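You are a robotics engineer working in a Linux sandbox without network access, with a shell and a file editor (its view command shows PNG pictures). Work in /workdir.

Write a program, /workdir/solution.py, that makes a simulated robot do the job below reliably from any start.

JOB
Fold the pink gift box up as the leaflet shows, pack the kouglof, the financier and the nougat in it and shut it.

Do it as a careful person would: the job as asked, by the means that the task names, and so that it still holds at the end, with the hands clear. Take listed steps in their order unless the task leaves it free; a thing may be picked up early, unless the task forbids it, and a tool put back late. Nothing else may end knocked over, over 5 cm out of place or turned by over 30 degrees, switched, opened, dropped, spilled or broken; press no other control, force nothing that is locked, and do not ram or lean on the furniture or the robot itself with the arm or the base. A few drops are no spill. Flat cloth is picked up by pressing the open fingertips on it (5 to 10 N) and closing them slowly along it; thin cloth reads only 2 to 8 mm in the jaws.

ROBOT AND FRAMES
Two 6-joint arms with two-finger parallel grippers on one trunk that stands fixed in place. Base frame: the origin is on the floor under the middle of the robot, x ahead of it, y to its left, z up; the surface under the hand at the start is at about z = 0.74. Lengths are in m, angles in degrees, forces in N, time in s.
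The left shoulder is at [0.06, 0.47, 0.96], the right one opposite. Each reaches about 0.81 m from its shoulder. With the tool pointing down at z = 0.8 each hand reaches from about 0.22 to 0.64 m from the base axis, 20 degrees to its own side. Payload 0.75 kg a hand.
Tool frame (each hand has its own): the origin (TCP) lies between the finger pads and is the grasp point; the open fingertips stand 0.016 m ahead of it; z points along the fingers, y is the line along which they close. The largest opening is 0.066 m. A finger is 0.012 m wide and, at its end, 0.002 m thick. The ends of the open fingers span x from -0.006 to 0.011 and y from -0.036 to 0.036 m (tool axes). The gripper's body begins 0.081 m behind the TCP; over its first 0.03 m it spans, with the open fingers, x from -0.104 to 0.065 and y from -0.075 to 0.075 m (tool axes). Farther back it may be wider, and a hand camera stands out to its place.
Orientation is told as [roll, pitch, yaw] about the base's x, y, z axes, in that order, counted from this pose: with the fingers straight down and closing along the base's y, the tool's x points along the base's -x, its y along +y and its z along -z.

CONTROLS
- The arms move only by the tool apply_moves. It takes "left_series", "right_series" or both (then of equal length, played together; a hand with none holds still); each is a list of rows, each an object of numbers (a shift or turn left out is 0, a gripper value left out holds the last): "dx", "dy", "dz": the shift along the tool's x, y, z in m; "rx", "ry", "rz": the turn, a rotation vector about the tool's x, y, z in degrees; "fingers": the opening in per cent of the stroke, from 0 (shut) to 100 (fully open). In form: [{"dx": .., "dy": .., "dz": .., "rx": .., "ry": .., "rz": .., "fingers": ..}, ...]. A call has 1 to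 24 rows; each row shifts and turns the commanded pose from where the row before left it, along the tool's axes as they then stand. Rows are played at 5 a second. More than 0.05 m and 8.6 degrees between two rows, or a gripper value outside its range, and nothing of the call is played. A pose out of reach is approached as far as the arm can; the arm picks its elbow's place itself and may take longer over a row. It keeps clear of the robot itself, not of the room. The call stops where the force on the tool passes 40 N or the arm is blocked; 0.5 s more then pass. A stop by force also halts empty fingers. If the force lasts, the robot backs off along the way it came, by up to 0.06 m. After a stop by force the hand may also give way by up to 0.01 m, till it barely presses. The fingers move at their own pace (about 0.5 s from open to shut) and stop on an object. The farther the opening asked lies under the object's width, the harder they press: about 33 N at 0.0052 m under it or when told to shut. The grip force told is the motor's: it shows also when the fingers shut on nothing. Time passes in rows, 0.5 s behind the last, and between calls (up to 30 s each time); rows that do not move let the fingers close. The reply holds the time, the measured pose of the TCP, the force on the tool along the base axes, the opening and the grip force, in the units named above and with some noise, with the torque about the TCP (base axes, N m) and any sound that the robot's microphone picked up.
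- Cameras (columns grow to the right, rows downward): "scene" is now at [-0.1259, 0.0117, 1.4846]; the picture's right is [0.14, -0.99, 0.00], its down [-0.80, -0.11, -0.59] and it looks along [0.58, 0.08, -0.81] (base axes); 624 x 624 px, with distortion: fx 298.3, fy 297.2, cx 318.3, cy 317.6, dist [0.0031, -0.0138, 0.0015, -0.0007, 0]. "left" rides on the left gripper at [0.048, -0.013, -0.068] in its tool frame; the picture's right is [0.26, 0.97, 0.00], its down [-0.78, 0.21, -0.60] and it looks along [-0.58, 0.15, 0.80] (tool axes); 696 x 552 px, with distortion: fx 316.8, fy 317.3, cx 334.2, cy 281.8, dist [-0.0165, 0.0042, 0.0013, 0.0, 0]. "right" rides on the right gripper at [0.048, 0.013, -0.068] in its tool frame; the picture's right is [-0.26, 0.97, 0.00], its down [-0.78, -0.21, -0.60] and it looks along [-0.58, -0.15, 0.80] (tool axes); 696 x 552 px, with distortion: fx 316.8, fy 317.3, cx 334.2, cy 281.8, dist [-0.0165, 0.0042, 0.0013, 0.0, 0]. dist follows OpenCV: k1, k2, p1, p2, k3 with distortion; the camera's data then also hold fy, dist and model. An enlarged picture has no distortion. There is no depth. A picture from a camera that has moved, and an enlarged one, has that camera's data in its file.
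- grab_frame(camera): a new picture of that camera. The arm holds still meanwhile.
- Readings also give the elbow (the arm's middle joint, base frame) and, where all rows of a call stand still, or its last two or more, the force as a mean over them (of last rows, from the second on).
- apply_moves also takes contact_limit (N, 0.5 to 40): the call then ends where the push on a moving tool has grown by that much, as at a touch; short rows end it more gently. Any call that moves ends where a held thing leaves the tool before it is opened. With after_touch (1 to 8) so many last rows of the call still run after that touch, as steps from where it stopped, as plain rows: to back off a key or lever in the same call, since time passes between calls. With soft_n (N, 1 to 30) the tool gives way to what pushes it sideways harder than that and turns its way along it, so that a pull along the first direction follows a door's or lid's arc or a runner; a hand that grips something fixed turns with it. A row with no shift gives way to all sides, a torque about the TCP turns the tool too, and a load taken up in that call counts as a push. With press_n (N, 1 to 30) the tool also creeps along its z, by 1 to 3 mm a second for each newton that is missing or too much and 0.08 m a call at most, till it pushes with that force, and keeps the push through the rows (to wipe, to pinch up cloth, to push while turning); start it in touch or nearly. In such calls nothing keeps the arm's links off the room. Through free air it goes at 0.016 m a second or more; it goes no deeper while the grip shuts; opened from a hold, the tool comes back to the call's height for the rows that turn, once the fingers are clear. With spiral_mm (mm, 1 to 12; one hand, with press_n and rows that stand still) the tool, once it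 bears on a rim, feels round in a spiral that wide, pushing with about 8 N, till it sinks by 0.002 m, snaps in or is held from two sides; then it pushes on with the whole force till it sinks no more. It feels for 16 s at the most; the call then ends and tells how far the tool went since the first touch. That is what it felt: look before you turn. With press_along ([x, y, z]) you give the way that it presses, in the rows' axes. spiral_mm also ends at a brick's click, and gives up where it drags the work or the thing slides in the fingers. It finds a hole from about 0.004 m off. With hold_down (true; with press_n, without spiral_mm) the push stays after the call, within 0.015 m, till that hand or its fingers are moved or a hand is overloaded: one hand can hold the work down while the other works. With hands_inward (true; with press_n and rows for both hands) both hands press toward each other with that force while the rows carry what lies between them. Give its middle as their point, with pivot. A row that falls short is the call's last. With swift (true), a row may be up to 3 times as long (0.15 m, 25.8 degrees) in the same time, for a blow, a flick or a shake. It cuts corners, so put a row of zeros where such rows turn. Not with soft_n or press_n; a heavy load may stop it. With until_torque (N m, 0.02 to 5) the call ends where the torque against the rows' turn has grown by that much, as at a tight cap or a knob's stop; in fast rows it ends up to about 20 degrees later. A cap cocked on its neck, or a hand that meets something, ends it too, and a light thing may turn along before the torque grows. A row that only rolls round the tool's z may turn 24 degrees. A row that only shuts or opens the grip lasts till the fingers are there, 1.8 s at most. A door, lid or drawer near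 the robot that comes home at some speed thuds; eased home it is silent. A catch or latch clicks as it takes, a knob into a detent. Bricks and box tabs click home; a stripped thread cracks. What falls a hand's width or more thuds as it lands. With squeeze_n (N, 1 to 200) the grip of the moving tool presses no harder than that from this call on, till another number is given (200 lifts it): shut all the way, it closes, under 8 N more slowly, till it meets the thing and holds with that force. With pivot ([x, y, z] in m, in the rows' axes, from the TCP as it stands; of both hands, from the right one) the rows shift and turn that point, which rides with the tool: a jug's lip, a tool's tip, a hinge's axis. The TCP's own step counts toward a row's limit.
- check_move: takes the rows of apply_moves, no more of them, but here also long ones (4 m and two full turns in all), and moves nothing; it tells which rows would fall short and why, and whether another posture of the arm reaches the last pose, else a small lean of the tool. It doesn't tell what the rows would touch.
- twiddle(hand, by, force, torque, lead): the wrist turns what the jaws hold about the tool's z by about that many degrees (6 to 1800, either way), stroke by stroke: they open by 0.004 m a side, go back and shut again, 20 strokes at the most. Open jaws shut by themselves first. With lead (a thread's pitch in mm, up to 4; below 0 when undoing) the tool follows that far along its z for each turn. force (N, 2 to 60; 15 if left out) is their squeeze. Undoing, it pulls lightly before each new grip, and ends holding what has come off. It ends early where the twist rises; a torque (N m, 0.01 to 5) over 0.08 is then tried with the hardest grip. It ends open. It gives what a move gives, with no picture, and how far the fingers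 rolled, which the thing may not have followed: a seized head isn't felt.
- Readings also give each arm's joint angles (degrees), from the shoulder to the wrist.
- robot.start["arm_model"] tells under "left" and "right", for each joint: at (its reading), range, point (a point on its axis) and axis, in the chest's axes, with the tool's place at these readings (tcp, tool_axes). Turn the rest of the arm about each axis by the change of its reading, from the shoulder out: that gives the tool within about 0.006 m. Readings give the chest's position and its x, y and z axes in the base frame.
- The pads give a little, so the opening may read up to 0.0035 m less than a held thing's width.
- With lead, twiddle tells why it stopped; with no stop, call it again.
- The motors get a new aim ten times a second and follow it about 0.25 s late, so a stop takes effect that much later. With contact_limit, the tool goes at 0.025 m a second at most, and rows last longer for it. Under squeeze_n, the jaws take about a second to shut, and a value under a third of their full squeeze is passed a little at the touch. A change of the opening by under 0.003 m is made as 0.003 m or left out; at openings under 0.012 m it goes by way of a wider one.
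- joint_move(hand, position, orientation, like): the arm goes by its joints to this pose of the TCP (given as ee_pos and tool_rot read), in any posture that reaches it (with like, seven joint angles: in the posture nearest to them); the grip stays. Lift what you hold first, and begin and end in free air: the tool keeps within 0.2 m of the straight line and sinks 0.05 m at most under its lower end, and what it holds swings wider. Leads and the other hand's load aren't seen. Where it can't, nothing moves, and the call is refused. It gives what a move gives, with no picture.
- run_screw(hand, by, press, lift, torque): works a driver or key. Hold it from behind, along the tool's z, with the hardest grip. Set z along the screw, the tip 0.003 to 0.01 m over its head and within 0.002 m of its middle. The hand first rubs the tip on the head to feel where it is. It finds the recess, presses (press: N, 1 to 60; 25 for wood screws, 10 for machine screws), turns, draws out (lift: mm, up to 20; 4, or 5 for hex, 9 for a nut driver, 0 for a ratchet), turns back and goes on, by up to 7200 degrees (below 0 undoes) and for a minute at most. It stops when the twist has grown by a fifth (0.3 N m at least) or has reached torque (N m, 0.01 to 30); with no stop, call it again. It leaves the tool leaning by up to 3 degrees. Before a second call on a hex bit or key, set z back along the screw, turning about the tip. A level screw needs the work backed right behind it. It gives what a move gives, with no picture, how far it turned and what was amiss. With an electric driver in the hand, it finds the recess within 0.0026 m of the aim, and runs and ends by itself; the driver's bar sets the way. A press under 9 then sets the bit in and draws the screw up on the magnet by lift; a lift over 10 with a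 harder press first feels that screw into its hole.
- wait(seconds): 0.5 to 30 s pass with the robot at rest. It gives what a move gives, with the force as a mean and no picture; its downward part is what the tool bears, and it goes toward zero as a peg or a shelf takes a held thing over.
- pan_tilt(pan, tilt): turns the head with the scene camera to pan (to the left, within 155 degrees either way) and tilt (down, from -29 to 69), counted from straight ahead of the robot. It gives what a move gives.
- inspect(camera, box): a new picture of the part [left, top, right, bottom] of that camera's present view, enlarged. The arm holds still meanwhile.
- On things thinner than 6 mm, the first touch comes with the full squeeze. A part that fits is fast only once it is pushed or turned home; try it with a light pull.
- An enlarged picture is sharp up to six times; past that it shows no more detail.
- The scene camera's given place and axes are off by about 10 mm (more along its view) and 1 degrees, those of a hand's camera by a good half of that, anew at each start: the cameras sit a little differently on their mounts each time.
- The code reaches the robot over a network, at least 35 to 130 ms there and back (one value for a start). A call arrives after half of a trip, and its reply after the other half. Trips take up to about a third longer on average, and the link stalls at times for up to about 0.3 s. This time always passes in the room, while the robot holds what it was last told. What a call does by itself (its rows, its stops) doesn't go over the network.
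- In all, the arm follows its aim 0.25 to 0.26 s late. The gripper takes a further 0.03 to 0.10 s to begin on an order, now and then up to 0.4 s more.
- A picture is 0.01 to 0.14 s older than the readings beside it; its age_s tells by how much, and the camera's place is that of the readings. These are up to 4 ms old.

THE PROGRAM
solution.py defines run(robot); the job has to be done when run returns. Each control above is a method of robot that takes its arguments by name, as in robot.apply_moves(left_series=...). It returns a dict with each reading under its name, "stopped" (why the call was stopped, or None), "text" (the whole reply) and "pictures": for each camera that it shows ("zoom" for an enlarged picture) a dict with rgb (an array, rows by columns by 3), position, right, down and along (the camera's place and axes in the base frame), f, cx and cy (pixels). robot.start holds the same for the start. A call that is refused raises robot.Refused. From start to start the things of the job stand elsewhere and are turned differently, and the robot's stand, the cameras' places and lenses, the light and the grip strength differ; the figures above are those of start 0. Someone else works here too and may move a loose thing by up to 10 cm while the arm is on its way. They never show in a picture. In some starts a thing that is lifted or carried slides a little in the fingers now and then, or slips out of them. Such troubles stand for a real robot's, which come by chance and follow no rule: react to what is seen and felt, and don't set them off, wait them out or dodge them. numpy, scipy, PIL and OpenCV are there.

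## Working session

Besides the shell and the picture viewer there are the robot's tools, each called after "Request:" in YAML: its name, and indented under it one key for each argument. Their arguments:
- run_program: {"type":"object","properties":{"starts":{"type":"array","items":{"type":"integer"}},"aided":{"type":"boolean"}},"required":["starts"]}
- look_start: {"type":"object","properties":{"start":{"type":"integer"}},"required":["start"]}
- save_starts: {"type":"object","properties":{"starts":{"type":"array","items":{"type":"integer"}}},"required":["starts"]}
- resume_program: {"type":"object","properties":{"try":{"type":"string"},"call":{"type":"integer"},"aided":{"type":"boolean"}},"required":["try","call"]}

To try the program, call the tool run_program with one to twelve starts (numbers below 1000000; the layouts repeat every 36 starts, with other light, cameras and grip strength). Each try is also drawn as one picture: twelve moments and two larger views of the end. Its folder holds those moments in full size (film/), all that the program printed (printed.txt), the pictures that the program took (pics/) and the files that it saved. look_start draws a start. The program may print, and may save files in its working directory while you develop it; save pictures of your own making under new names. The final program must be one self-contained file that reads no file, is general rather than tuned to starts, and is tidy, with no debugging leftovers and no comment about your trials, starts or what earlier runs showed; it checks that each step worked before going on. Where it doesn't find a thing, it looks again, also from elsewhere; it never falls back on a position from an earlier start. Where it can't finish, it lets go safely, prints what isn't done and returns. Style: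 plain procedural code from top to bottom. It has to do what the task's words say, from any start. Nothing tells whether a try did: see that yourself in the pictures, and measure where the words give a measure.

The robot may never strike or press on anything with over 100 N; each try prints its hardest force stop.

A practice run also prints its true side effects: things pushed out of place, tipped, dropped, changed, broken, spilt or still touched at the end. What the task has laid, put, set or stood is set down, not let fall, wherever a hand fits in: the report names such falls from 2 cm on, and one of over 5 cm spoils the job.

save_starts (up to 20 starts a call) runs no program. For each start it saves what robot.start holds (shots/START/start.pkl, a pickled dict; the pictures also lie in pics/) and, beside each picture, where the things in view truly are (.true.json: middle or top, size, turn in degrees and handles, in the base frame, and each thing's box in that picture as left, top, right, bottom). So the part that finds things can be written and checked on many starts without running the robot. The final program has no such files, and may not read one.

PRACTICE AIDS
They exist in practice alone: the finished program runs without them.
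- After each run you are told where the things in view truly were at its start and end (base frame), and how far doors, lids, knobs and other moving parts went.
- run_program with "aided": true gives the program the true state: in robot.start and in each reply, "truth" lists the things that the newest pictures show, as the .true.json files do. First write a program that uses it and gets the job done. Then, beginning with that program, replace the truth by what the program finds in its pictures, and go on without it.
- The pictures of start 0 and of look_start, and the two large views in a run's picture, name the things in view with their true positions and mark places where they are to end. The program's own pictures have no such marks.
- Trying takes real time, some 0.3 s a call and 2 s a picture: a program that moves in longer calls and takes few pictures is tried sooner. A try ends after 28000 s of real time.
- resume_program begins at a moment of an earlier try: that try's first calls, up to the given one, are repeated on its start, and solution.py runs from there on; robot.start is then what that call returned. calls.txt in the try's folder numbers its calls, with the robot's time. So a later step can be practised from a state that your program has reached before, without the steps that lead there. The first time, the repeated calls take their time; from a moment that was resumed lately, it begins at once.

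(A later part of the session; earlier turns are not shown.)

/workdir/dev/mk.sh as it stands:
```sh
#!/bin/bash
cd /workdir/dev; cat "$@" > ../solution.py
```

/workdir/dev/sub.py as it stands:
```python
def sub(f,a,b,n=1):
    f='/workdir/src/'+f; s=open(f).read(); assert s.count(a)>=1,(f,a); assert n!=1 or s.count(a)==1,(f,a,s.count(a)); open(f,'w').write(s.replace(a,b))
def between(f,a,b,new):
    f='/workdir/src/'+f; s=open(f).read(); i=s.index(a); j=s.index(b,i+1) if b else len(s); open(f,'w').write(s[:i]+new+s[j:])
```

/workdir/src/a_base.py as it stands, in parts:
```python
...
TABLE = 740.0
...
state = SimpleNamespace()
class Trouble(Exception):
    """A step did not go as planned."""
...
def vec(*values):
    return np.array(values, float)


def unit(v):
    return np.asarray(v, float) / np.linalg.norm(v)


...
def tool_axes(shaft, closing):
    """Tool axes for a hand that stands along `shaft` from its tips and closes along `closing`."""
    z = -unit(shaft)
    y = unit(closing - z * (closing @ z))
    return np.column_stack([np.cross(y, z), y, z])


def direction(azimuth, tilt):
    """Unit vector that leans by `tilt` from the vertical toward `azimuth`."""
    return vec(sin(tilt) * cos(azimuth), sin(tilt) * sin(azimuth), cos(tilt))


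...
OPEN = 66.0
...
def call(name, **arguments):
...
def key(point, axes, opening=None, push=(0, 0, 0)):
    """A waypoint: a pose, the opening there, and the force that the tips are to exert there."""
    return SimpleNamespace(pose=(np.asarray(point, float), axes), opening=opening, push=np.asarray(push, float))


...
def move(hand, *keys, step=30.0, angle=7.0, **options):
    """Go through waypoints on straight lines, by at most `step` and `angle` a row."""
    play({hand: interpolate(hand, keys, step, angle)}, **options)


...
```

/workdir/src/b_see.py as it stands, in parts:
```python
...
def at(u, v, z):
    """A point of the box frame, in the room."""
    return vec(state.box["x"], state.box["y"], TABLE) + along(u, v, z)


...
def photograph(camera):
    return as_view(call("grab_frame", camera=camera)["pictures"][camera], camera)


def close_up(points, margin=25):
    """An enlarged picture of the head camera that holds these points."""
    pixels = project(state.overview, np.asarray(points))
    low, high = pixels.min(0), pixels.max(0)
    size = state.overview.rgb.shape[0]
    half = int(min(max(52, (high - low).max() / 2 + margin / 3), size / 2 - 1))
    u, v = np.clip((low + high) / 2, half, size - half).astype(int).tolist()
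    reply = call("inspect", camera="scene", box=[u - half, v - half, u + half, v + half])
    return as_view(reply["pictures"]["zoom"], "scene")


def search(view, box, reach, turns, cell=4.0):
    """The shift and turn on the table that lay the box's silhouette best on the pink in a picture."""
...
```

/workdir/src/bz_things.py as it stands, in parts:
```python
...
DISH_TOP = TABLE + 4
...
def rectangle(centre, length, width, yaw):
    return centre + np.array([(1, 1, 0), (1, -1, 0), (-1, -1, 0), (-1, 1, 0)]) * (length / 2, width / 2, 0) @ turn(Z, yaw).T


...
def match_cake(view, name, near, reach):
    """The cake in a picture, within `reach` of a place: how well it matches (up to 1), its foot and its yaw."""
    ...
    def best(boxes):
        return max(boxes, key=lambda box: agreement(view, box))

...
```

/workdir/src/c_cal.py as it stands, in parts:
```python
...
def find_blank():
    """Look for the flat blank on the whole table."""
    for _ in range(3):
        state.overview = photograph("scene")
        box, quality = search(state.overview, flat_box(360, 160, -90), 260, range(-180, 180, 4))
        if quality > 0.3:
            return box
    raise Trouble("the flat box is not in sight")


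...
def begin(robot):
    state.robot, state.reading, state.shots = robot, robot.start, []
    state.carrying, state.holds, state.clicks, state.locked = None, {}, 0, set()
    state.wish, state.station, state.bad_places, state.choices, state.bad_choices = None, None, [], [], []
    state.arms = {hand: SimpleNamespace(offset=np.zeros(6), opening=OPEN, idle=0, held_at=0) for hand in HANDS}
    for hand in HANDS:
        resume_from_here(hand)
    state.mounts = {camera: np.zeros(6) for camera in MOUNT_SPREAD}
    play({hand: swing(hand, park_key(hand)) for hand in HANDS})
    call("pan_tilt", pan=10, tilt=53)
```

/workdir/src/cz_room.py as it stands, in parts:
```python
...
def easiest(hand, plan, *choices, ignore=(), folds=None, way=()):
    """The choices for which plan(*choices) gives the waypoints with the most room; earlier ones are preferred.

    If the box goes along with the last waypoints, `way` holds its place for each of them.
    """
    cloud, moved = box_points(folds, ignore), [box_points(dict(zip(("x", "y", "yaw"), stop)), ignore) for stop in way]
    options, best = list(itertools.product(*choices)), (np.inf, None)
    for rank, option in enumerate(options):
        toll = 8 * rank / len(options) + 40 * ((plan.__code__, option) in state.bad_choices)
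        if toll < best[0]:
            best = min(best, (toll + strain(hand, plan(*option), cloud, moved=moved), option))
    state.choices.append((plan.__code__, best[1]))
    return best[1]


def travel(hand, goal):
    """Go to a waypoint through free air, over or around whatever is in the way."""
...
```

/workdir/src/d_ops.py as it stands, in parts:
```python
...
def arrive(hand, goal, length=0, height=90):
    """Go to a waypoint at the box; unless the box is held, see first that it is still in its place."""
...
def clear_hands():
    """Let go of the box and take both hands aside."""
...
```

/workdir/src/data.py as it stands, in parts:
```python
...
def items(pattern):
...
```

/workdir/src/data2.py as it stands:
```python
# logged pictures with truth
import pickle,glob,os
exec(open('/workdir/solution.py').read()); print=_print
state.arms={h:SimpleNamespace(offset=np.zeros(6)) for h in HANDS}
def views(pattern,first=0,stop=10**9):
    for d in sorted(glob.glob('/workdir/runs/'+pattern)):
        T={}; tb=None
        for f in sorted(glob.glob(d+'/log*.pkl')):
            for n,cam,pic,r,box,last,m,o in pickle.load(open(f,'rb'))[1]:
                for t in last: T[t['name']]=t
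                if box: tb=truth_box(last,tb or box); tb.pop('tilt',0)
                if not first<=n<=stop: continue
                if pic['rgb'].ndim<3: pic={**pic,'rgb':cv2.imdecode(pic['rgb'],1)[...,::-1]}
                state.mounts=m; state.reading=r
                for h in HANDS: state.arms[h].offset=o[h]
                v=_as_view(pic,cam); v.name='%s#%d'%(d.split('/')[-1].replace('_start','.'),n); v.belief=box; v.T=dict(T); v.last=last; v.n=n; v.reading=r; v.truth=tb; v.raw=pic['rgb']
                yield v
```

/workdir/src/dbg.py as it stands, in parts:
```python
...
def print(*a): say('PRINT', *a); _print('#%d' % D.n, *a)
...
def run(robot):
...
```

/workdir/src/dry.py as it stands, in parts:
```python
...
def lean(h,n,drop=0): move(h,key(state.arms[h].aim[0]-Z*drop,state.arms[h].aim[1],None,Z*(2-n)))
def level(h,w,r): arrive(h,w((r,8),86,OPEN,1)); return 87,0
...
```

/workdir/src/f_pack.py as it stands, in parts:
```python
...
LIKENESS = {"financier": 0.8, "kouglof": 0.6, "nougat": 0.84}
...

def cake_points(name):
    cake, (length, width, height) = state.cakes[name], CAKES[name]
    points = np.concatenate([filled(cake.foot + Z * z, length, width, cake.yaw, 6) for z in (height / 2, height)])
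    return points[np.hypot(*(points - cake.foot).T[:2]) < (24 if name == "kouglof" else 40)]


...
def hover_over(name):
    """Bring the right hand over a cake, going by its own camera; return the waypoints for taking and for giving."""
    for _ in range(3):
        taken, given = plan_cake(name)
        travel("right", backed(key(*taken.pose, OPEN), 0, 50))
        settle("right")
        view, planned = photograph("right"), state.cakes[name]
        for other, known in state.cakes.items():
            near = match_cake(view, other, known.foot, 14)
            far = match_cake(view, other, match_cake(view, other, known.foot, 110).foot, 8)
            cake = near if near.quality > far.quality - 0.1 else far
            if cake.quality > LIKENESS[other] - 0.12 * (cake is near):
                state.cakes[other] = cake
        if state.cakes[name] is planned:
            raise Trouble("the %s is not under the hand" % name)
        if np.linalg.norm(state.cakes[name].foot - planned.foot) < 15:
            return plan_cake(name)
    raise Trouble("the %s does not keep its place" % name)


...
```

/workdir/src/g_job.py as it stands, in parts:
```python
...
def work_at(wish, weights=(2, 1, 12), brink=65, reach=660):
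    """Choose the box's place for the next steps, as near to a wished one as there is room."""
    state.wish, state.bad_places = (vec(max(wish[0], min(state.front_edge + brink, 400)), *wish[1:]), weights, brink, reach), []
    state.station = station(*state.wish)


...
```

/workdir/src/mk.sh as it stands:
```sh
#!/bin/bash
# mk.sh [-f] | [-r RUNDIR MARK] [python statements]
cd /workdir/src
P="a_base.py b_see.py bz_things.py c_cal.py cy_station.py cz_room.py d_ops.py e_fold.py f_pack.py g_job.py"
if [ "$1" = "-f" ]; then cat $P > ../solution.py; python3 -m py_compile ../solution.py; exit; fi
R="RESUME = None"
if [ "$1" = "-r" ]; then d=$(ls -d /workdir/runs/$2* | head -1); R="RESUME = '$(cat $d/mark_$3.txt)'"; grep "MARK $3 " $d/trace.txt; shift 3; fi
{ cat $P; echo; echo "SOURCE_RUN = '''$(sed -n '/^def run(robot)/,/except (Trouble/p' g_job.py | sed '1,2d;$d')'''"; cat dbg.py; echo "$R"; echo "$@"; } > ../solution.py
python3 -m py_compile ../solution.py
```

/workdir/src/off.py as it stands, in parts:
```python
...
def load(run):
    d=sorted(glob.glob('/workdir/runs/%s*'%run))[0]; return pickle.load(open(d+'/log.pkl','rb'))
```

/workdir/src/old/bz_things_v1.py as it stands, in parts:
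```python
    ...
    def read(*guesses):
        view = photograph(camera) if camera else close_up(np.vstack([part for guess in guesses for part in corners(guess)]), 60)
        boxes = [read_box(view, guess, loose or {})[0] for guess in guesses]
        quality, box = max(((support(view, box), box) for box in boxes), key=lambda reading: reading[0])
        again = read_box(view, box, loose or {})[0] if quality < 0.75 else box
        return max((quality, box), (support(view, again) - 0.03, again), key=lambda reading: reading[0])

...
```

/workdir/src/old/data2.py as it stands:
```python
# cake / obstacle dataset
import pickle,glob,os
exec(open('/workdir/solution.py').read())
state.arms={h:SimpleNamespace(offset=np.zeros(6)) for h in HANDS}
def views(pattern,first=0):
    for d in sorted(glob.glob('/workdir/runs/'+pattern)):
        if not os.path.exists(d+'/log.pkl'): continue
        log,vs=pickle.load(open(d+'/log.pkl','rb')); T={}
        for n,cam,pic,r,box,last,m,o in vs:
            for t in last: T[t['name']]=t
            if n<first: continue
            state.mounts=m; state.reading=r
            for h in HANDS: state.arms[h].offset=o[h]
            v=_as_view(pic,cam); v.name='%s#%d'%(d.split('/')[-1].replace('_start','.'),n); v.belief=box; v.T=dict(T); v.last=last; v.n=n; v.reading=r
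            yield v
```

```bash
cd /workdir/src; cat dbg.py; cat dry.py; cat dry20.sh; cat t.sh; ls /tmp/*.py; ls /workdir/runs | tail -20
```

```text
# ---- development aids
import pickle, base64, zlib, time, traceback, inspect as _inspect
np.set_printoptions(linewidth=200, suppress=True, precision=1)
D = SimpleNamespace(n=0, log=[], views=[], truth={}, last=[], t0=time.time(), shown={}, off=None, stack=[], trace=set(), cheat=False, lines=[], part=0, dry=False, tb=None)
def say(*a): D.lines.append('%4d %s' % (D.n, ' '.join(map(str, a))))
_print = print
def print(*a): say('PRINT', *a); _print('#%d' % D.n, *a)
_call = call
def call(name, **arguments):
    r = _call(name, **arguments); D.n += 1
    if r.get('pictures'):
        D.last = r.get('truth', [])
        for t in D.last: D.truth[t['name'].replace('pink gift box ', '')] = t
    if name == 'apply_moves':
        D.log.append((D.n, list(D.stack), [k[:-7] for k in arguments if k.endswith('_series')], {h: (a.command, a.aim, a.push, a.way.copy(), a.sag.copy(), a.offset.copy(), a.opening) for h, a in state.arms.items()},
                      {k: v for k, v in r.items() if k not in ('pictures', 'truth', 'text')}))
    for l in r['text'].split('\n'):
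        if 'heard' in l: say('   ', l[:120])
    if r.get('stopped'): say('    STOP', r['stopped'][:160])
    return r
_as_view = as_view
def as_view(picture, camera):
    p = {**picture, 'rgb': cv2.imencode('.jpg', picture['rgb'][..., ::-1], [cv2.IMWRITE_JPEG_QUALITY, 96, cv2.IMWRITE_JPEG_SAMPLING_FACTOR, cv2.IMWRITE_JPEG_SAMPLING_FACTOR_444])[1]}
    D.views.append((D.n, camera, p, {k: x for k, x in state.reading.items() if k not in ('pictures', 'truth', 'text')}, dict(getattr(state, 'box', {})), D.last, dict(state.mounts), {h: a.offset for h, a in state.arms.items()}))
    return _as_view(picture, camera)
def dump():
    pickle.dump((D.log, D.views), open('log%02d.pkl' % D.part, 'wb')); D.part += 1; D.log, D.views = [], []
    open('trace.txt', 'w').write('\n'.join(D.lines) + '\n')
def mark(name):
    s = {k: v for k, v in vars(state).items() if k not in ('robot', 'reading', 'shots')}
    if 'overview' in s: s['overview'] = SimpleNamespace(**{**vars(s['overview']), 'rgb': np.zeros((624, 1, 1), 'u1'), 'colours': None})
    open('mark_%s.txt' % name, 'w').write(base64.b64encode(zlib.compress(pickle.dumps((D.n, s, D.off, name)))).decode())
    say('MARK', name, 'call', D.n, 'clock', state.reading.get('clock'), 'real %.0f' % (time.time() - D.t0))
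def restore(robot):
    text = RESUME if RESUME != 1 else RESUMES[min(RESUMES, key=lambda t: abs(t - (robot.start.get('clock') or robot.wait(seconds=0.5)['clock'])))]
    D.n, s, D.off, name = pickle.loads(zlib.decompress(base64.b64decode(text)))
    state.locked = set(); vars(state).update(s); [vars(a).setdefault('held_at',0) for a in state.arms.values()]; state.robot = robot; state.shots = []; state.reading = robot.start
    if 'left_ee_pos' not in robot.start: call('wait', seconds=0.5)
    return name
NAMES = {'front wall': 'front', 'back wall': 'back', 'tuck flap': 'flap'}
for _s in ('left', 'right'): NAMES.update({_s + ' outer wall': _s + ' outer', _s + ' wall top': _s + ' top', _s + ' inner wall': _s + ' inner', _s + ' lid wing': _s + ' wing'})
def truth_box(last=None, box=None):
    b = dict(box if box is not None else state.box); last = D.last if last is None else last
    for t in last:
        n = t['name'].replace('pink gift box ', '')
        if n == 'pink gift box': b['x'], b['y'], b['yaw'], b['tilt'] = t['centre'][0] * 1000, t['centre'][1] * 1000, t['yaw'], t['tilt']
        if 'now' in t and NAMES.get(n, n) in PANELS: b[NAMES.get(n, n)] = t['now']
    return b
def abbr(h): return ''.join(w[0] for w in h.split()) if ' ' in h else h
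def short(b):
    ch = [h for h in HINGES if abs(D.shown.get(h, 0) - b[h]) > 2.5]; D.shown.update({h: b[h] for h in ch})
    return '(%.0f %.0f %.0f%s) ' % (b['x'], b['y'], b['yaw'], ' tilt %s' % b['tilt'] if b.get('tilt') else '') + ' '.join('%s %.0f' % (abbr(h), b[h]) for h in ch)
def tips():
    B = turn(Z, state.box['yaw']); out = []
    for h, a in state.arms.items():
        if a.aim[0][2] < TABLE + 230:
            p = actual(h)[0]; f = lambda v: '%.0f %.0f %.0f' % tuple(B.T @ v)
            out.append('%s[%s e %s F %s g%.0f]' % (h[0], f(p - at(0, 0, 0)), f(p - a.aim[0]), f(force(h)), gap(h)))
    return ' '.join(out)
def peek(tag):
    if D.truth: close_up(np.vstack(corners(state.box)), 40); D.tb = truth_box(box=D.tb)
    say('   ', tag, short(D.tb) if D.truth else '', tips())
_look = look
def look(loose=None, *alt, **o):
    _look(loose, *alt, **o); b = state.box
    if not D.truth: return say('    look', short(b), 'q %.2f' % state.support)
    t = D.tb = truth_box(box=D.tb)
    if D.off is None: D.off = place() - place(t)
    e = place() - place(t) - D.off
    fresh = truth_box(box={})
    bad = [h for h in HINGES if h in fresh and abs(b[h] - t[h]) > (5 if h in (loose or ()) else 9)]
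    if loose or bad or spread_of(e) > 7 or state.support < 0.7:
        say('    look', short(t), '| q %.2f' % state.support, 'E %s' % e if spread_of(e) > 7 else '', *['%s %.0f!%.0f' % (abbr(h), b[h], t[h]) for h in bad])
    if D.cheat:
        b.update({h: t[h] for h in bad if abs(b[h] - t[h]) > 10})
        if spread_of(e) > 18: b.update(zip(('x', 'y', 'yaw'), place(t) + D.off))
MN = ['q1', 'q2', 'q3', 'q4', 'q5', 'q6', 'plat', 'table', 'things', 'other', 'box']
def note(hand, what, keys, cloud, tips, limit, moved=()):
    m = np.min([margins(hand, k, c, tips, c is cloud) for k, c in zip(keys, [cloud] * (len(keys) - len(moved)) + list(moved))], axis=0)
    bad = ' '.join('%s %.0f' % (n, v) for n, v in zip(MN, m) if v < limit)
    if bad: say('    plan', hand[0], what, '|', bad)
_easiest = easiest
def easiest(hand, plan, *choices, **o):
    best = _easiest(hand, plan, *choices, **o); keys = plan(*best); cloud = box_points(o.get('folds'), o.get('ignore', ()))
    note(hand, str(best).replace(' ', ''), keys, cloud, 22, 5, [box_points(dict(zip(("x", "y", "yaw"), s)), o.get('ignore', ())) for s in o.get('way', ())])
    return best
_play = play
def play(paths, **o):
    caller = _inspect.stack(0)[1].function
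    if caller == 'travel':
        for h, rows in paths.items(): note(h, 'travel', rows, box_points(), 0, -1)
    _play(paths, **o)
    if caller == 'move' and D.stack and D.stack[-1] in D.trace and _inspect.stack(0)[2].function == D.stack[-1]: (wall(next(iter(paths)), 'L') if D.stack[-1] in ('crease_top', 'roll_over', 'click_home') else 0, D.stack[-1] in ('crease_top', 'roll_over', 'click_home')) [1] or peek('L%d' % (_inspect.stack(0)[2].lineno - globals()['_' + D.stack[-1]].__code__.co_firstlineno))
_rest = rest
def rest(seconds): _rest(seconds); D.dry or peek('peak')
def wrapped(name):
    f = globals()['_' + name] = globals()[name]
    def g(*a, **k):
        D.dry or D.stack or mark('c%d' % D.n) or D.lines.pop()
        say('  ' * len(D.stack) + name, *[np.round(x) if isinstance(x, np.ndarray) else x for x in a[:3] if isinstance(x, (str, int, np.ndarray))]); D.stack.append(name)
        try: return f(*a, **k)
        finally: D.stack.pop()
    globals()[name] = g
for _n in 'calibrate slide carry tip_up lift_lid overfold_back fold_front fold_ear raise_side square_back crease_top roll_over click_home bend_wing pinch_wing bend_flap pack shut_lid press_lid withdraw'.split(): wrapped(_n)
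_press = press
def press(hand, *a): _press(hand, *a); say('    pressed', tips())
_grip = grip
def grip(hand, n): _grip(hand, n); say('    grip', tips())
_find_cake = find_cake
def find_cake(name):
    c = _find_cake(name); t = D.truth.get(name)
    say('    cake', name, 'q %.2f' % c.quality, np.round(c.foot[:2]), c.yaw, t and (t['centre'], t['yaw'], t['tilt'])); return c
STAGES = [l.strip() for l in SOURCE_RUN.split('\n')]
def run(robot):
    try:
        first = 0
        if RESUME: restore(robot); first = state.stage
        if EXP:
            try: exec(EXP, globals())
            finally: _print('\n'.join(l[5:] for l in D.lines if 'MARK' not in l)[-QUIET:])
            return
        for i in range(first, min(len(STAGES), LAST)):
            state.stage, state.robot = i, robot
            if i: say('==', i, STAGES[i]); D.dry or (mark('s%d' % i), dump())
            exec(STAGES[i], globals(), {'robot': robot})
        print('END', state.reading.get('clock'), 'real %.0f' % (time.time() - D.t0))
    except Trouble as trouble:
        print('NOT DONE stage', state.stage, trouble); D.dry or withdraw()
    except Exception:
        print(traceback.format_exc()[-700:])
    finally: D.dry or (mark('end'), dump())
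LAST, EXP, QUIET = 99, None, 1
def wall(hand, tag=''):
    close_up(np.vstack(corners(state.box)), 40); t = D.tb = truth_box(box=D.tb); o, p, i = [t[hand + n] for n in (' outer', ' top', ' inner')]
    say(tag, '%.1f %.1f %.1f' % (o, p, i), 'tab %.1f %.1f' % tuple(chain_point((58.1, o), (6.9, p), (58.3, i)) * (-1, 1) + (0, 1.5)), 'ears %.0f %.0f' % (t[hand + ' front ear'], t[hand + ' back ear']), re.search(hand[0] + r'\[.*?\]|$', tips())[0])
# kinematic dry run of ../solution.py over layouts.  usage: dry.py "starts"
import sys,os,json,glob
os.chdir('/tmp'); exec(open('/workdir/solution.py').read())
def layout(s):
    T={}
    for f in glob.glob('/workdir/shots/%d/pics/*.true.json'%s):
        for t in json.load(open(f))['things']: T[t['name']]=t
    return T
SLATE={0:(435,670),1:(485,470),2:(435,450),3:(485,620),4:(435,520),5:(535,520),6:(435,490),7:(385,520),8:(535,550),9:(435,620),10:(385,520),11:(485,620),12:(435,520),13:(535,670),14:(435,570),15:(435,620),16:(485,670),17:(385,520),18:(435,670),19:(435,670)}
def fplay(paths,**o):
    for h,rows in paths.items():
        for r in rows:
            if not reachable(h,r.pose): raise Trouble('%s unreachable %s in %s q %s'%(h,np.round(r.pose[0]),D.stack,np.round(inverse(h,r.pose))))
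        a=state.arms[h]; a.aim,a.push,a.opening=r.pose,r.push,r.opening
        if D.stack and _inspect.stack(0)[2].function=='move':
            m=np.min([margins(h,k,np.zeros((1,3)),22,False) for k in rows[::2]],axis=0); bad=' '.join('%s %.0f'%(n,v) for n,v in zip(MN,m) if v<1 and n!='table')
            if bad: say('    move',h[0],_inspect.stack(0)[3].function,bad)
_play=fplay; nop=lambda *a,**k:None
actual=lambda h:state.arms[h].aim; force=lambda h:-state.arms[h].push; anchor=settle=insist=look=_rest=nop; D.dry=True
gap=lambda h:{'pack':50}.get(D.stack[-1] if D.stack else '',3)
def lean(h,n,drop=0): move(h,key(state.arms[h].aim[0]-Z*drop,state.arms[h].aim[1],None,Z*(2-n)))
def level(h,w,r): arrive(h,w((r,8),86,OPEN,1)); return 87,0
_sc=scoop
def scoop(*a):
    global gap
    g=gap; gap=lambda h:60
    try:_sc(*a)
    finally: gap=g
_look=look
_ch=click_home
def click_home(h): _ch(h); state.clicks+=1
def look_at_lid(): clear_hands(); state.box.update(lid=88,flap=90)
def begin(r): state.arms={h:SimpleNamespace(offset=np.zeros(6),aim=park_key(h).pose,opening=OPEN,push=np.zeros(3),idle=0,held_at=0) for h in HANDS}; state.holds={}; state.carrying=False; state.reading={}; state.clicks=0; state.station=None; state.locked=set()
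def calibrate(h):
    if h=='left': b=T['pink gift box']; state.box=flat_box(b['centre'][0]*1000,b['centre'][1]*1000,b['yaw'])
    survey_poses(h,8)
def survey_table():
    f=T['financier']; c=vec(*f['centre'][:2],0)*1000+Z*745; sx,sy=SLATE[S]
    state.dish=np.r_[filled(c,118,270,f['yaw']),filled(c+20*Z,64,216,f['yaw'])]; state.leaflet=sx+190
    state.fixtures=np.r_[filled(vec(sx,sy-52,745),310,84,0),[(state.leaflet+.2*z,y,TABLE+z) for y in range(sy-680,sy-200,15) for z in range(0,281,20)]]; state.obstacles=np.r_[state.fixtures,state.dish]
def find_cake(n):
    return state.cakes.setdefault(n,SimpleNamespace(foot=vec(*T[n]['centre'][:2],0)*1000+Z*DISH_TOP,yaw=T[n]['yaw']))
def hover_over(n):
    a,b=plan_cake(n); c=box_points(); note('right','take tilt %.0f'%np.degrees(np.arccos(-a.pose[1][2,2])),[a],c,12,5); note('right','give',[b],c,12,3); travel('right',backed(a,0,50)); return a,b
print=lambda *a:say('PRINT',*a)
for S in eval(sys.argv[1]):
    T=layout(S)
    if 'slate platter' in T: SLATE[S]=tuple(int(round(x*1000)) for x in T['slate platter']['centre'][:2])
    D.lines=[]; D.stack=[]; t0=time.time(); run(None); out=[]; op=''
    for l in D.lines:
        l=' '.join(l.split()[1:]); w=l.split()[0]
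        if w in('slide','carry'): out.append(w[0]+l[l.index('['):].replace('.','').replace(' ',',')); op=w
        elif w in('plan','move') or w=='PRINT' and 'END' not in l:
            x='%s:%s'%(op,l.replace('plan ','') if os.environ.get('V') or w!='plan' else l.split()[1]+('T' if 'travel' in l else '')+l.split('|')[1])
            if x not in out: out.append(x)
        elif w not in('pressed','grip','==','PRINT'): op=l.replace('left','l').replace('right','r').replace(' ','.')
    _print(S,*out,'(%.0fs)'%(time.time()-t0),sep=' ; ',flush=True)
#!/bin/bash
cd /workdir/src; export OMP_NUM_THREADS=1 OPENBLAS_NUM_THREADS=1
(python3 dry.py "range(0,20,2)" > /tmp/d0.txt &  python3 dry.py "range(1,20,2)" > /tmp/d1.txt; wait); sort -n /tmp/d0.txt /tmp/d1.txt | sed 's/ c\[[^;]*;//g' | cut -c1-${1:-300}
#!/bin/bash
# t.sh RUN from to [width]
grep -v MARK /workdir/runs/$1/trace.txt | awk -v a=$2 -v b=$3 '$1>=a && $1<=b' | sed 's/  */ /g; s/stopped in row \([0-9]*\).*limit at/row \1/; s/(the readings.*//; s/; the commanded.*//' | cut -c1-${4:-150}
/tmp/a.py
/tmp/b.py
/tmp/c.py
/tmp/ca.py
/tmp/e1.py
/tmp/fr.py
/tmp/fr2.py
/tmp/fr3.py
/tmp/ft.py
/tmp/g.py
/tmp/h1.py
/tmp/h2.py
/tmp/lg.py
/tmp/m.py
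/tmp/ov.py
/tmp/p.py
/tmp/p1.py
/tmp/p2.py
/tmp/p3.py
/tmp/pl.py
/tmp/q.py
/tmp/r1.py
/tmp/sub.py
/tmp/t.py
/tmp/t1.py
/tmp/t2.py
/tmp/t3.py
/tmp/tabs.py
/tmp/tops.py
/tmp/x0.py
/tmp/x1.py
089_start3
089_start5
089_start7
089_start9
090_start7
091_start19
092_start7
093_start7
094_start7
095_start7
096_start7
097_start7
098_start10
098_start11
098_start12
098_start19
098_start2
098_start4
098_start6
098_start9
```

```bash
cd /workdir/src; cat /tmp/sub.py; cat > /tmp/e.py <<'EOF'
exec(open('/tmp/sub.py').read())
sub('cz_room.py','40 * ((plan.__code__, option) in state.bad_choices)','40 * ((hand, plan.__qualname__, option) in state.bad_choices)')
sub('cz_room.py','state.choices.append((plan.__code__, best[1]))','state.choices.append((hand, plan.__qualname__, best[1]))')
sub('g_job.py','''    state.wish, state.bad_places = (vec(max(wish[0], min(state.front_edge + brink, 400)), *wish[1:]), weights, brink, reach), []
''','''    state.wish = vec(max(wish[0], min(state.front_edge + brink, 400)), *wish[1:]), weights, brink, reach
    state.bad_places, state.bad_choices = [], []
''')
sub('b_see.py','''def close_up(points''','''def overviews():
    """Pictures of the whole table, with the head turned further for each."""
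    for pan in (10, -8, 28):
        call("pan_tilt", pan=pan, tilt=53)
        state.overview = photograph("scene")
        yield state.overview


def close_up(points''')
sub('bz_things.py','''    for _ in range(3):
        view = state.overview = photograph("scene")
''','''    for view in overviews():
''')
sub('c_cal.py','''    for _ in range(3):
        state.overview = photograph("scene")
        box, quality = search(state.overview, flat''','''    for view in overviews():
        box, quality = search(view, flat''')
sub('c_cal.py','''    call("pan_tilt", pan=10, tilt=53)
''','')
between('f_pack.py','def find_cake(name):','def cake_points','''def sighted(view, name, near, reach):
    """Whether a picture shows a cake within `reach` of a place or where it last was; if so, its place is noted."""
    cakes = [match_cake(view, name, match_cake(view, name, vec(*near[:2], DISH_TOP), reach).foot, 8)]
    if name in state.cakes:
        cakes.append(match_cake(view, name, state.cakes[name].foot, 14))
        cakes[-1].quality += 0.11
    cake = max(cakes, key=lambda cake: cake.quality)
    if cake.quality > LIKENESS[name]:
        state.cakes[name] = cake
    return cake.quality > LIKENESS[name]


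def overlook(point):
    """A picture by the right hand's camera of a place on the table."""
    def plan(azimuth, tilt, spin):
        axes = tool_axes(direction(azimuth, tilt), direction(spin, 90))
        return [key(point - 120 * axes @ unit((-0.3, 0, 0.95)), axes, OPEN)]

    travel("right", plan(*easiest("right", plan, range(0, 360, 45), (15, 30), range(0, 360, 90)))[0])
    view = photograph("right")
    clear_hands()
    return view


def find_cake(name):
    """Look for a cake where it last was, on the dish and in the box, by the head and then by the hand, and at last all around."""
    def from_head(near):
        return close_up(rectangle(vec(*near[:2], DISH_TOP), 250, 250, 0), 40)

    likely = [state.dish.mean(0), at(0, 0, 0)]
    last = [state.cakes[name].foot] if name in state.cakes else []
    around = [vec(x, y, TABLE) for x in (340, 540) for y in (-300, -100, 100, 300)]
    for picture, places in ((from_head, last + likely), (overlook, likely), (from_head, around)):
        if any(sighted(picture(near), name, near, 125) for near in places):
            return state.cakes[name]
    raise Trouble("the %s is not in sight" % name)


''')
sub('f_pack.py','''        for other, known in state.cakes.items():
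            near = match_cake(view, other, known.foot, 14)
            far = match_cake(view, other, match_cake(view, other, known.foot, 110).foot, 8)
            cake = near if near.quality > far.quality - 0.1 else far
            if cake.quality > LIKENESS[other] - 0.12 * (cake is near):
                state.cakes[other] = cake
''','''        for other, known in state.cakes.items():
            sighted(view, other, known.foot, 110)
''')
EOF
python3 /tmp/e.py; sed -n 30,75p f_pack.py; cat ../dev/cakes.py
```

```text
def sub(f,a,b,n=1):
    f='/workdir/src/'+f; s=open(f).read(); assert s.count(a)>=1,(f,a); assert n!=1 or s.count(a)==1,(f,a,s.count(a)); open(f,'w').write(s.replace(a,b))
def between(f,a,b,new):
    f='/workdir/src/'+f; s=open(f).read(); i=s.index(a); j=s.index(b,i+1) if b else len(s); open(f,'w').write(s[:i]+new+s[j:])
    move("left", *keys[1:], keys[-1], step=12, angle=4)
    state.box.update(zip(("x", "y", "yaw"), goal))
    move("left", *[key(*keys[-1].pose, 24)] * 2, key(keys[-1].pose[0] + Z * 70, keys[-1].pose[1], 24), squeeze_n=200)
    clear_hands()
    look()


def inside_box(foot):
    """Whether a cake's foot is on the box's floor."""
    u, v, _ = (foot - at(0, 0, 0)) @ turn(Z, state.box["yaw"])
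    return abs(u) < 95 and abs(v) < 48


def sighted(view, name, near, reach):
    """Whether a picture shows a cake within `reach` of a place or where it last was; if so, its place is noted."""
    cakes = [match_cake(view, name, match_cake(view, name, vec(*near[:2], DISH_TOP), reach).foot, 8)]
    if name in state.cakes:
        cakes.append(match_cake(view, name, state.cakes[name].foot, 14))
        cakes[-1].quality += 0.11
    cake = max(cakes, key=lambda cake: cake.quality)
    if cake.quality > LIKENESS[name]:
        state.cakes[name] = cake
    return cake.quality > LIKENESS[name]


def overlook(point):
    """A picture by the right hand's camera of a place on the table."""
    def plan(azimuth, tilt, spin):
        axes = tool_axes(direction(azimuth, tilt), direction(spin, 90))
        return [key(point - 120 * axes @ unit((-0.3, 0, 0.95)), axes, OPEN)]

    travel("right", plan(*easiest("right", plan, range(0, 360, 45), (15, 30), range(0, 360, 90)))[0])
    view = photograph("right")
    clear_hands()
    return view


def find_cake(name):
    """Look for a cake where it last was, on the dish and in the box, by the head and then by the hand, and at last all around."""
    def from_head(near):
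        return close_up(rectangle(vec(*near[:2], DISH_TOP), 250, 250, 0), 40)

    likely = [state.dish.mean(0), at(0, 0, 0)]
    last = [state.cakes[name].foot] if name in state.cakes else []
    around = [vec(x, y, TABLE) for x in (340, 540) for y in (-300, -100, 100, 300)]
    for picture, places in ((from_head, last + likely), (overlook, likely), (from_head, around)):
import os,collections; os.chdir('/tmp')
exec(open('/workdir/src/data2.py').read())
R=collections.defaultdict(list)
for d in sorted(glob.glob('/workdir/runs/089_*')+glob.glob('/workdir/runs/098_*')):
    tr=open(d+'/trace.txt').read().split('\n'); a=[int(l.split()[0]) for l in tr if '== 14' in l]; b=[int(l.split()[0]) for l in tr if '== 15' in l or 'NOT DONE' in l]
    if not a: continue
    seen=set()
    for v in views(d.split('/')[-1],a[0],b[0]):
        for t in v.last:
            name=t['name']
            if name not in CAKES or t['centre'][2]>0.76: continue
            c=vec(t['centre'][0]*1000,t['centre'][1]*1000,DISH_TOP); px=project(v,c[None])[0]; H,W=v.rgb.shape[:2]
            k=(name,v.camera if hasattr(v,'camera') else '',tuple(np.round(c/5)),tuple(np.round(v.pose[0]/10)))
            if k in seen or not(50<px[0]<W-50 and 50<px[1]<H-50): continue
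            seen.add(k); cam='head' if v.pose[0][2]>1300 else 'hand'
            m=match_cake(v,name,match_cake(v,name,c,14).foot,8); R[name,cam,'true'].append(m.quality); R[name,cam,'err'].append(np.linalg.norm(m.foot-c-(4,2,0)*(np.array(cam)=='x') if 0 else m.foot-c)/100)
            for dx,dy in((70,0),(-70,0),(0,70),(0,-70),(70,70),(-70,-70),(70,-70),(-70,70)):
                f=match_cake(v,name,match_cake(v,name,c+(1.4*dx,1.4*dy,0),62).foot,8)
                if np.linalg.norm(f.foot-c)>25: R[name,cam,'false'].append(f.quality)
for k in sorted(R):
  if k[2]=='true': print(*k,*['%.2f'%x for x in sorted(R[k])])
  elif k[2]=='false': print(*k,len(R[k]),*['%.2f'%x for x in np.percentile(R[k],(0,5,15,50,95,99,100))])
```

```bash
cd /workdir/src; python3 - <<'EOF'
s=open('dry.py').read()
a=s.index('def level('); b=s.index('_look=look')
s=s[:a]+'''def level(h,w,edge,reach,shove): arrive(h,w((edge+5,8),86,OPEN,1)); return 87,0
_tu=tip_up
def tip_up(*a):
    global gap
    g=gap; gap=lambda h:60
    try:_tu(*a)
    finally: gap=g
'''+s[b:]
s=s.replace("state.station=None; state.locked=set()","state.station=state.wish=None; state.locked=set(); state.bad_places=[]; state.choices=[]; state.bad_choices=[]; state.robot=SimpleNamespace(Refused=KeyError)")
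s=s.replace("def lean(h,n,drop=0): move(h,key(state.arms[h].aim[0]-Z*drop,","def lean(h,n): move(h,key(state.arms[h].aim[0],")
s=s.replace("D.stack=[]; t0=time.time(); run(None)","D.stack=[]; t0=time.time(); run(SimpleNamespace(Refused=KeyError))")
open('dry.py','w').write(s)
s=open('dbg.py').read()
s=s.replace("state.locked = set(); vars(state).update(s);","state.locked = set(); vars(state).update(wish=None, bad_places=[], choices=[], bad_choices=[]); vars(state).update(s);")
open('dbg.py','w').write(s)
EOF
./mk.sh "D.trace=set()"; time ./dry20.sh 420
```

```text
0 ; s[310,205,-62] ; s[,380,200,-107] ; crease_top.r:r things 4 ; pack.financier:r box 3 ; (23s)
1 ; s[310,145,-62] ; s[,380,130,-107] ; (21s)
2 ; s[310,125,-62] ; s[,380,110,-107] ; (21s)
3 ; s[310,205,-62] ; s[,380,210,-107] ; crease_top.r:r things 5 ; pack.financier:r box 2 ; (23s)
4 ; s[310,195,-62] ; s[,380,160,-107] ; (22s)
5 ; s[310,195,-62] ; s[,380,160,-107] ; (21s)
6 ; s[310,165,-62] ; s[,380,150,-107] ; (22s)
7 ; s[,290,180,-112] ; s[280,195,-62] ; s[,380,160,-107] ; slide:l plat 3 box 4 ; (25s)
8 ; s[310,205,-62] ; s[,380,160,-107] ; (20s)
9 ; s[310,190,-94] ; s[310,205,-62] ; s[,380,190,-107] ; pack.financier:r box -4 ; (22s)
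10 ; s[280,195,-62] ; s[,380,160,-107] ; slide:l plat 3 box 4 ; (24s)
11 ; s[310,205,-62] ; s[,380,160,-107] ; pack.kouglof:r q6 2 ; pack.kouglof:move r set_down q6 1 ; (22s)
12 ; s[310,195,-62] ; s[,380,160,-107] ; (22s)
13 ; s[310,230,-52] ; s[300,235,-62] ; s[,380,200,-107] ; pack.financier:r box 2 ; (23s)
14 ; s[310,205,-62] ; s[,380,160,-107] ; (22s)
15 ; s[310,210,-62] ; s[,380,210,-107] ; crease_top.r:r things 1 ; crease_top.r:move r arrive things 1 ; pack.financier:r plat -13 ; pack.financier:move r set_down plat -3 ; pack.financier:move r set_down plat -13 ; pack.financier:move r set_down plat -9 ; (24s)
16 ; s[310,250,-92] ; s[310,215,-62] ; s[,380,240,-107] ; fold_ear.r.front:r plat 2 ; crease_top.r:r things 4 ; pack.financier:r plat -7 box -12 ; pack.financier:move r set_down plat -0 ; pack.financier:move r set_down plat -7 ; pack.kouglof:r box 1 ; (22s)
17 ; s[,290,180,-117] ; s[280,195,-62] ; s[,380,160,-107] ; slide:l plat 3 box 4 ; (24s)
18 ; s[310,225,-62] ; s[,380,240,-107] ; fold_ear.r.front:r plat 2 ; crease_top.r:r things 0 ; crease_top.r:move r arrive things 0 ; pack.financier:r plat -12 box -12 ; pack.financier:move r set_down plat -9 ; pack.financier:move r set_down plat -10 ; pack.financier:move r set_down plat -12 ; pack.kouglof:r box 1 ; (23s)
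19 ; s[310,225,-62] ; s[,370,260,-107] ; slide:PRINT While tipping the right inner wall up: right unreachable [400. 130. 744.] in ['slide'] q [52. 70. 39. 38. 47. 9.]. ; s[,370,260,-107] ; s[,370,260,-107] ; s[,370,260,-107] ; s[,370,260,-107] ; s[,370,260,-107] ; withdraw:PRINT NOT DONE stage 3 tipping the right inner wall up did not work ; (19s)
real	3m43.998s
user	7m19.114s
sys	0m1.167s
```

```bash
cd /workdir/src; time python3 ../dev/cakes.py
```

```text
financier hand false 112 0.30 0.34 0.40 0.54 0.67 0.70 0.73
financier hand true 0.52 0.76 0.81 0.82 0.83 0.84 0.84 0.85 0.85 0.87 0.88 0.89 0.89 0.90
financier head false 216 0.39 0.43 0.45 0.58 0.70 0.73 0.74
financier head true 0.79 0.83 0.92 0.92 0.92 0.93 0.93 0.93 0.93 0.93 0.94 0.94 0.95 0.96 0.96 0.97 0.97 0.97 0.97 0.97 0.97 0.97 0.97 0.98 0.98 0.98 0.98
kouglof hand false 216 0.00 0.19 0.29 0.36 0.47 0.51 0.53
kouglof hand true 0.26 0.27 0.31 0.43 0.51 0.54 0.64 0.65 0.69 0.69 0.74 0.75 0.76 0.77 0.77 0.79 0.79 0.79 0.80 0.80 0.80 0.81 0.82 0.82 0.82 0.82 0.85
kouglof head false 208 0.17 0.22 0.25 0.33 0.47 0.55 0.58
kouglof head true 0.52 0.59 0.59 0.61 0.62 0.62 0.64 0.64 0.64 0.66 0.66 0.69 0.72 0.74 0.74 0.77 0.77 0.78 0.78 0.79 0.79 0.80 0.80 0.81 0.81 0.82
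nougat hand false 264 0.00 0.30 0.45 0.56 0.78 0.81 0.82
nougat hand true 0.22 0.44 0.49 0.51 0.52 0.57 0.64 0.69 0.71 0.75 0.79 0.83 0.83 0.84 0.85 0.85 0.90 0.92 0.93 0.94 0.94 0.95 0.95 0.95 0.95 0.95 0.96 0.96 0.96 0.97 0.97 0.97 0.98
nougat head false 192 0.39 0.46 0.50 0.59 0.76 0.79 0.80
nougat head true 0.94 0.94 0.94 0.94 0.95 0.95 0.96 0.96 0.96 0.96 0.96 0.97 0.97 0.97 0.97 0.97 0.97 0.97 0.97 0.97 0.97 0.97 0.97 0.97
real	2m1.842s
user	2m1.652s
sys	0m0.316s
```

```bash
cd /workdir/src; cat lay.py; python3 - <<'EOF'
import json,glob,cv2,numpy as np
ims=[]
for s in (15,16,18,19):
    f=sorted(glob.glob('/workdir/shots/%d/pics/*scene.png'%s))
    print(s,f)
    if f: ims.append(cv2.imread(f[0])[120:520,40:600])
for s in range(20):
    T={}
    for f in glob.glob('/workdir/shots/%d/pics/*.true.json'%s):
        for t in json.load(open(f))['things']: T[t['name']]=t
    print(s,*['%s(%.0f,%.0f,%.0f)'%(n[:5],T[n]['centre'][0]*1000,T[n]['centre'][1]*1000,T[n]['yaw']) for n in T if not n.startswith('pink gift box ')])
cv2.imwrite('/tmp/m.png',np.vstack([np.hstack(ims[:2]),np.hstack(ims[2:])]))
EOF
```

```text
import json,glob,pickle
exec(open('/workdir/src/chk.py').read())
LAY={}
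for s in range(20):
    T={}
    for f in glob.glob('/workdir/shots/%d/pics/*.true.json'%s):
        for t in json.load(open(f))['things']: T[t['name']]=t
    b=T['pink gift box']; f=T['financier']; c=np.array(f['centre'][:2])*1000
    k,n=[np.array(T[x]['centre'][:2])*1000 for x in('kouglof','nougat')]; a=unit(k-n); w=vec(-a[1],a[0])
    LAY[s]=dict(box=(b['centre'][0]*1000,b['centre'][1]*1000,b['yaw']),dish=np.array([c+i*130*a+j*55*w for i,j in((1,1),(1,-1),(-1,-1),(-1,1))]),cakes=[k,c,n],yaw=f['yaw'])
def clear(box,dish):
    P=np.concatenate([np.linspace(p,q,30) for p,q in zip(dish,np.roll(dish,-1,0))]); P=np.c_[P,np.full(len(P),TABLE+1.5)]; pl=placements(box)
    return min(to_panel(P,box,n,pl) for n in PANELS if abs(pl[n][0][2,2])>.9)
if __name__=='__main__':
  for s,L in LAY.items():
    r=[]
    for x,yaw in((385,-90),(340,-90),(385,-105),(325,-64)):
        b={**flat_box(x,0,yaw),'back':0 if yaw==-64 else 90}
        y=300
        while y>0 and clear({**b,'y':y},L['dish'])>15: y-=10
        r.append(y+10)
    print(s,np.round(L['box']),'dish',np.round(L['cakes'][1]),'%4.0f'%L['yaw'],'min y',r,'cake dist',[round(np.linalg.norm(c-(60,-470))) for c in L['cakes']])
15 ['/workdir/shots/15/pics/000_scene.png']
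16 ['/workdir/shots/16/pics/000_scene.png']
18 ['/workdir/shots/18/pics/000_scene.png']
19 ['/workdir/shots/19/pics/000_scene.png']
0 pink (347,216,-121) kougl(437,-78,116) finan(365,-113,116) nouga(293,-147,116) gold (365,-113,116)
1 pink (319,148,-77) kougl(486,-208,110) finan(410,-235,110) nouga(335,-262,110) gold (410,-235,110)
2 pink (326,110,-89) kougl(592,-219,97) finan(513,-229,97) nouga(433,-240,97)
3 pink (305,180,-99) kougl(383,-97,-81) finan(462,-85,-81) nouga(541,-73,-81) gold (462,-85,-81)
4 pink (347,188,-55) kougl(324,-228,-92) finan(404,-231,-92) nouga(484,-234,-92) gold (404,-231,-92)
5 pink (388,157,-80) kougl(633,-145,98) finan(554,-155,98) nouga(475,-166,98) twine(585,-340,180) gold (554,-155,98)
6 pink (376,142,-71) kougl(492,-235,97) finan(412,-244,97) nouga(333,-254,97) gold (412,-244,97) twine(535,-440,180)
7 pink (244,147,-112) kougl(436,-186,107) finan(360,-209,107) nouga(283,-232,107) gold (360,-209,107) twine(315,-440,180)
8 pink (377,146,-91) kougl(586,-151,110) finan(510,-178,110) nouga(435,-205,110)
9 pink (247,174,-94) kougl(383,-118,-92) finan(463,-121,-92) nouga(543,-124,-92) leafl(712,209,-92) gold (463,-121,-92)
10 pink (218,32,-80) kougl(492,-294,64) finan(420,-259,64) nouga(348,-224,64) twine(315,-440,180) gold (420,-259,64)
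11 pink (318,246,-98) kougl(568,-216,14) finan(548,-138,14) nouga(528,-61,14) gold (548,-138,14) twine(535,-340,180)
12 pink (285,36,-77) kougl(525,-321,7) finan(515,-241,7) nouga(505,-162,7) gold (515,-241,7) twine(365,-440,180)
13 pink (455,234,-52) kougl(574,-133,65) finan(502,-99,65) nouga(430,-64,65) gold (502,-99,65) twine(465,-290,180)
14 pink (346,164,-97) kougl(529,-226,-2) finan(531,-146,-2) nouga(534,-66,-2)
15 pink (313,247,-62) kougl(359,-97,-84) finan(439,-88,-84) nouga(518,-79,-84) gold (439,-88,-84)
16 pink (381,310,-92) kougl(471,-126,70) finan(396,-99,70) nouga(321,-72,70) gold (396,-99,70) twine(415,-290,180)
17 pink (264,135,-117) kougl(421,-178,116) finan(349,-213,116) nouga(277,-248,116) gold (349,-213,116)
18 pink (353,270,-114) kougl(333,-68,-97) finan(412,-77,-97) nouga(492,-86,-97) gold (412,-77,-97)
19 pink (295,251,-100) kougl(461,-163,53) finan(398,-114,53) nouga(334,-66,53) gold (398,-114,53) twine(435,-290,180)
```

View /tmp/m.png

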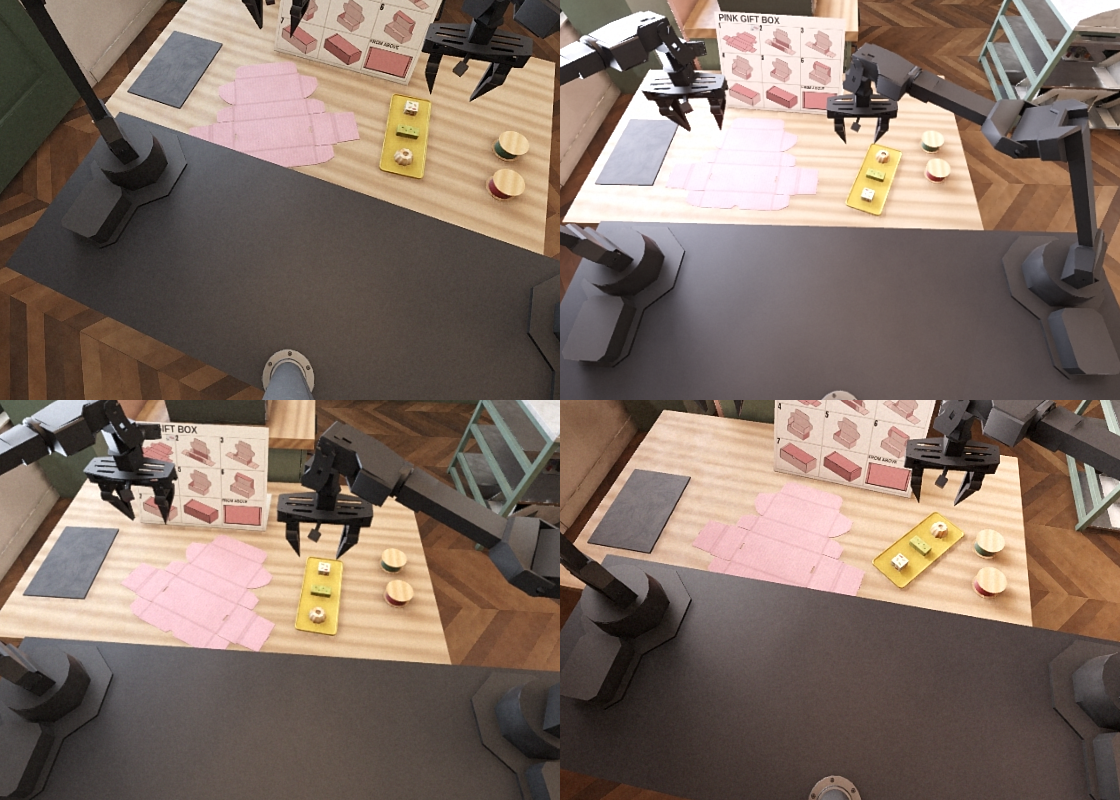

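```bash
cd /workdir/src; sort -n /tmp/d0.txt /tmp/d1.txt | grep -E '^(0|3|9|13|15|16|18) ' | sed 's/; [a-z_]*\.[a-z.]*:move[^;]*//g' | cut -c1-330; for r in 089_start16 089_start3 098_start19 098_start9; do echo $r; grep -E 'carry|slide|plan r.*(plat|box -)' ../runs/$r/trace.txt | sed 's/  */ /g' | tr '\n' ';' | cut -c1-700; echo; done
```

```text
0 ; s[310,205,-62] ; s[,380,200,-107] ; c[355,210,-93] ; c[330,120,-81] ; crease_top.r:r things 4 ; c[330,110,-97] ; c[305,70,-52] ; pack.financier:r box 3 ; c[335,110,-85] ; (23s)
3 ; s[310,205,-62] ; s[,380,210,-107] ; c[355,210,-93] ; c[330,110,-81] ; crease_top.r:r things 5 ; c[330,110,-97] ; c[315,90,-52] ; pack.financier:r box 2 ; c[335,110,-85] ; (23s)
9 ; s[310,190,-94] ; s[310,205,-62] ; s[,380,190,-107] ; c[365,190,-93] ; c[330,110,-81] ; c[330,110,-97] ; c[305,70,-42] ; pack.financier:r box -4 ; c[335,110,-85] ; (22s)
13 ; s[310,230,-52] ; s[300,235,-62] ; s[,380,200,-107] ; c[345,180,-98] ; c[353,150,-81] ; c[343,120,-97] ; c[315,100,-52] ; pack.financier:r box 2 ; c[343,130,-85] ; (23s)
15 ; s[310,210,-62] ; s[,380,210,-107] ; c[355,210,-93] ; c[330,120,-81] ; crease_top.r:r things 1 ; c[330,110,-97] ; c[295,90,-47] ; pack.financier:r plat -13 ; c[335,110,-85] ; (24s)
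16 ; s[310,250,-92] ; s[310,215,-62] ; s[,380,240,-107] ; c[335,240,-98] ; fold_ear.r.front:r plat 2 ; c[334,160,-81] ; crease_top.r:r things 4 ; c[334,130,-97] ; c[305,130,-57] ; pack.financier:r plat -7 box -12 ; pack.kouglof:r box 1 ; c[335,130,-85] ; (22s)
18 ; s[310,225,-62] ; s[,380,240,-107] ; c[335,240,-98] ; fold_ear.r.front:r plat 2 ; c[330,160,-81] ; crease_top.r:r things 0 ; c[330,120,-97] ; c[295,130,-57] ; pack.financier:r plat -12 box -12 ; pack.kouglof:r box 1 ; c[335,130,-85] ; (23s)
089_start16
 28 slide [310. 250. -91.]; 65 slide [310. 215. -62.]; 188 slide [ 380. 240. -107.]; 213 slide [ 380. 240. -107.]; 351 carry [365. 240. -93.]; 413 carry [344. 150. -81.]; 444 plan r (30,1) | q2 5 box -11; 483 carry [334. 130. -97.]; 658 carry [335. 80. -27.]; 745 carry [345. 130. -85.];

089_start3
 49 slide [310. 205. -62.]; 140 slide [ 380. 210. -107.]; 273 carry [365. 210. -93.]; 361 carry [330. 110. -81.]; 390 plan r (20,1) | box -1; 434 carry [330. 110. -97.]; 597 carry [315. 80. -37.]; 688 carry [335. 110. -85.];

098_start19
 49 slide [289. 235. -62.]; 195 slide [ 380. 260. -107.]; 223 slide [ 380. 260. -107.]; 254 slide [ 380. 260. -107.]; 353 slide [ 380. 260. -107.]; 441 carry [365. 260. -93.];

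098_start9
 48 slide [310. 190. -95.]; 89 slide [310. 205. -62.]; 199 slide [ 380. 190. -107.]; 355 carry [365. 190. -93.]; 410 carry [330. 110. -81.]; 440 plan r (20,-1) | plat 5 box 4; 484 carry [330. 110. -97.];
```

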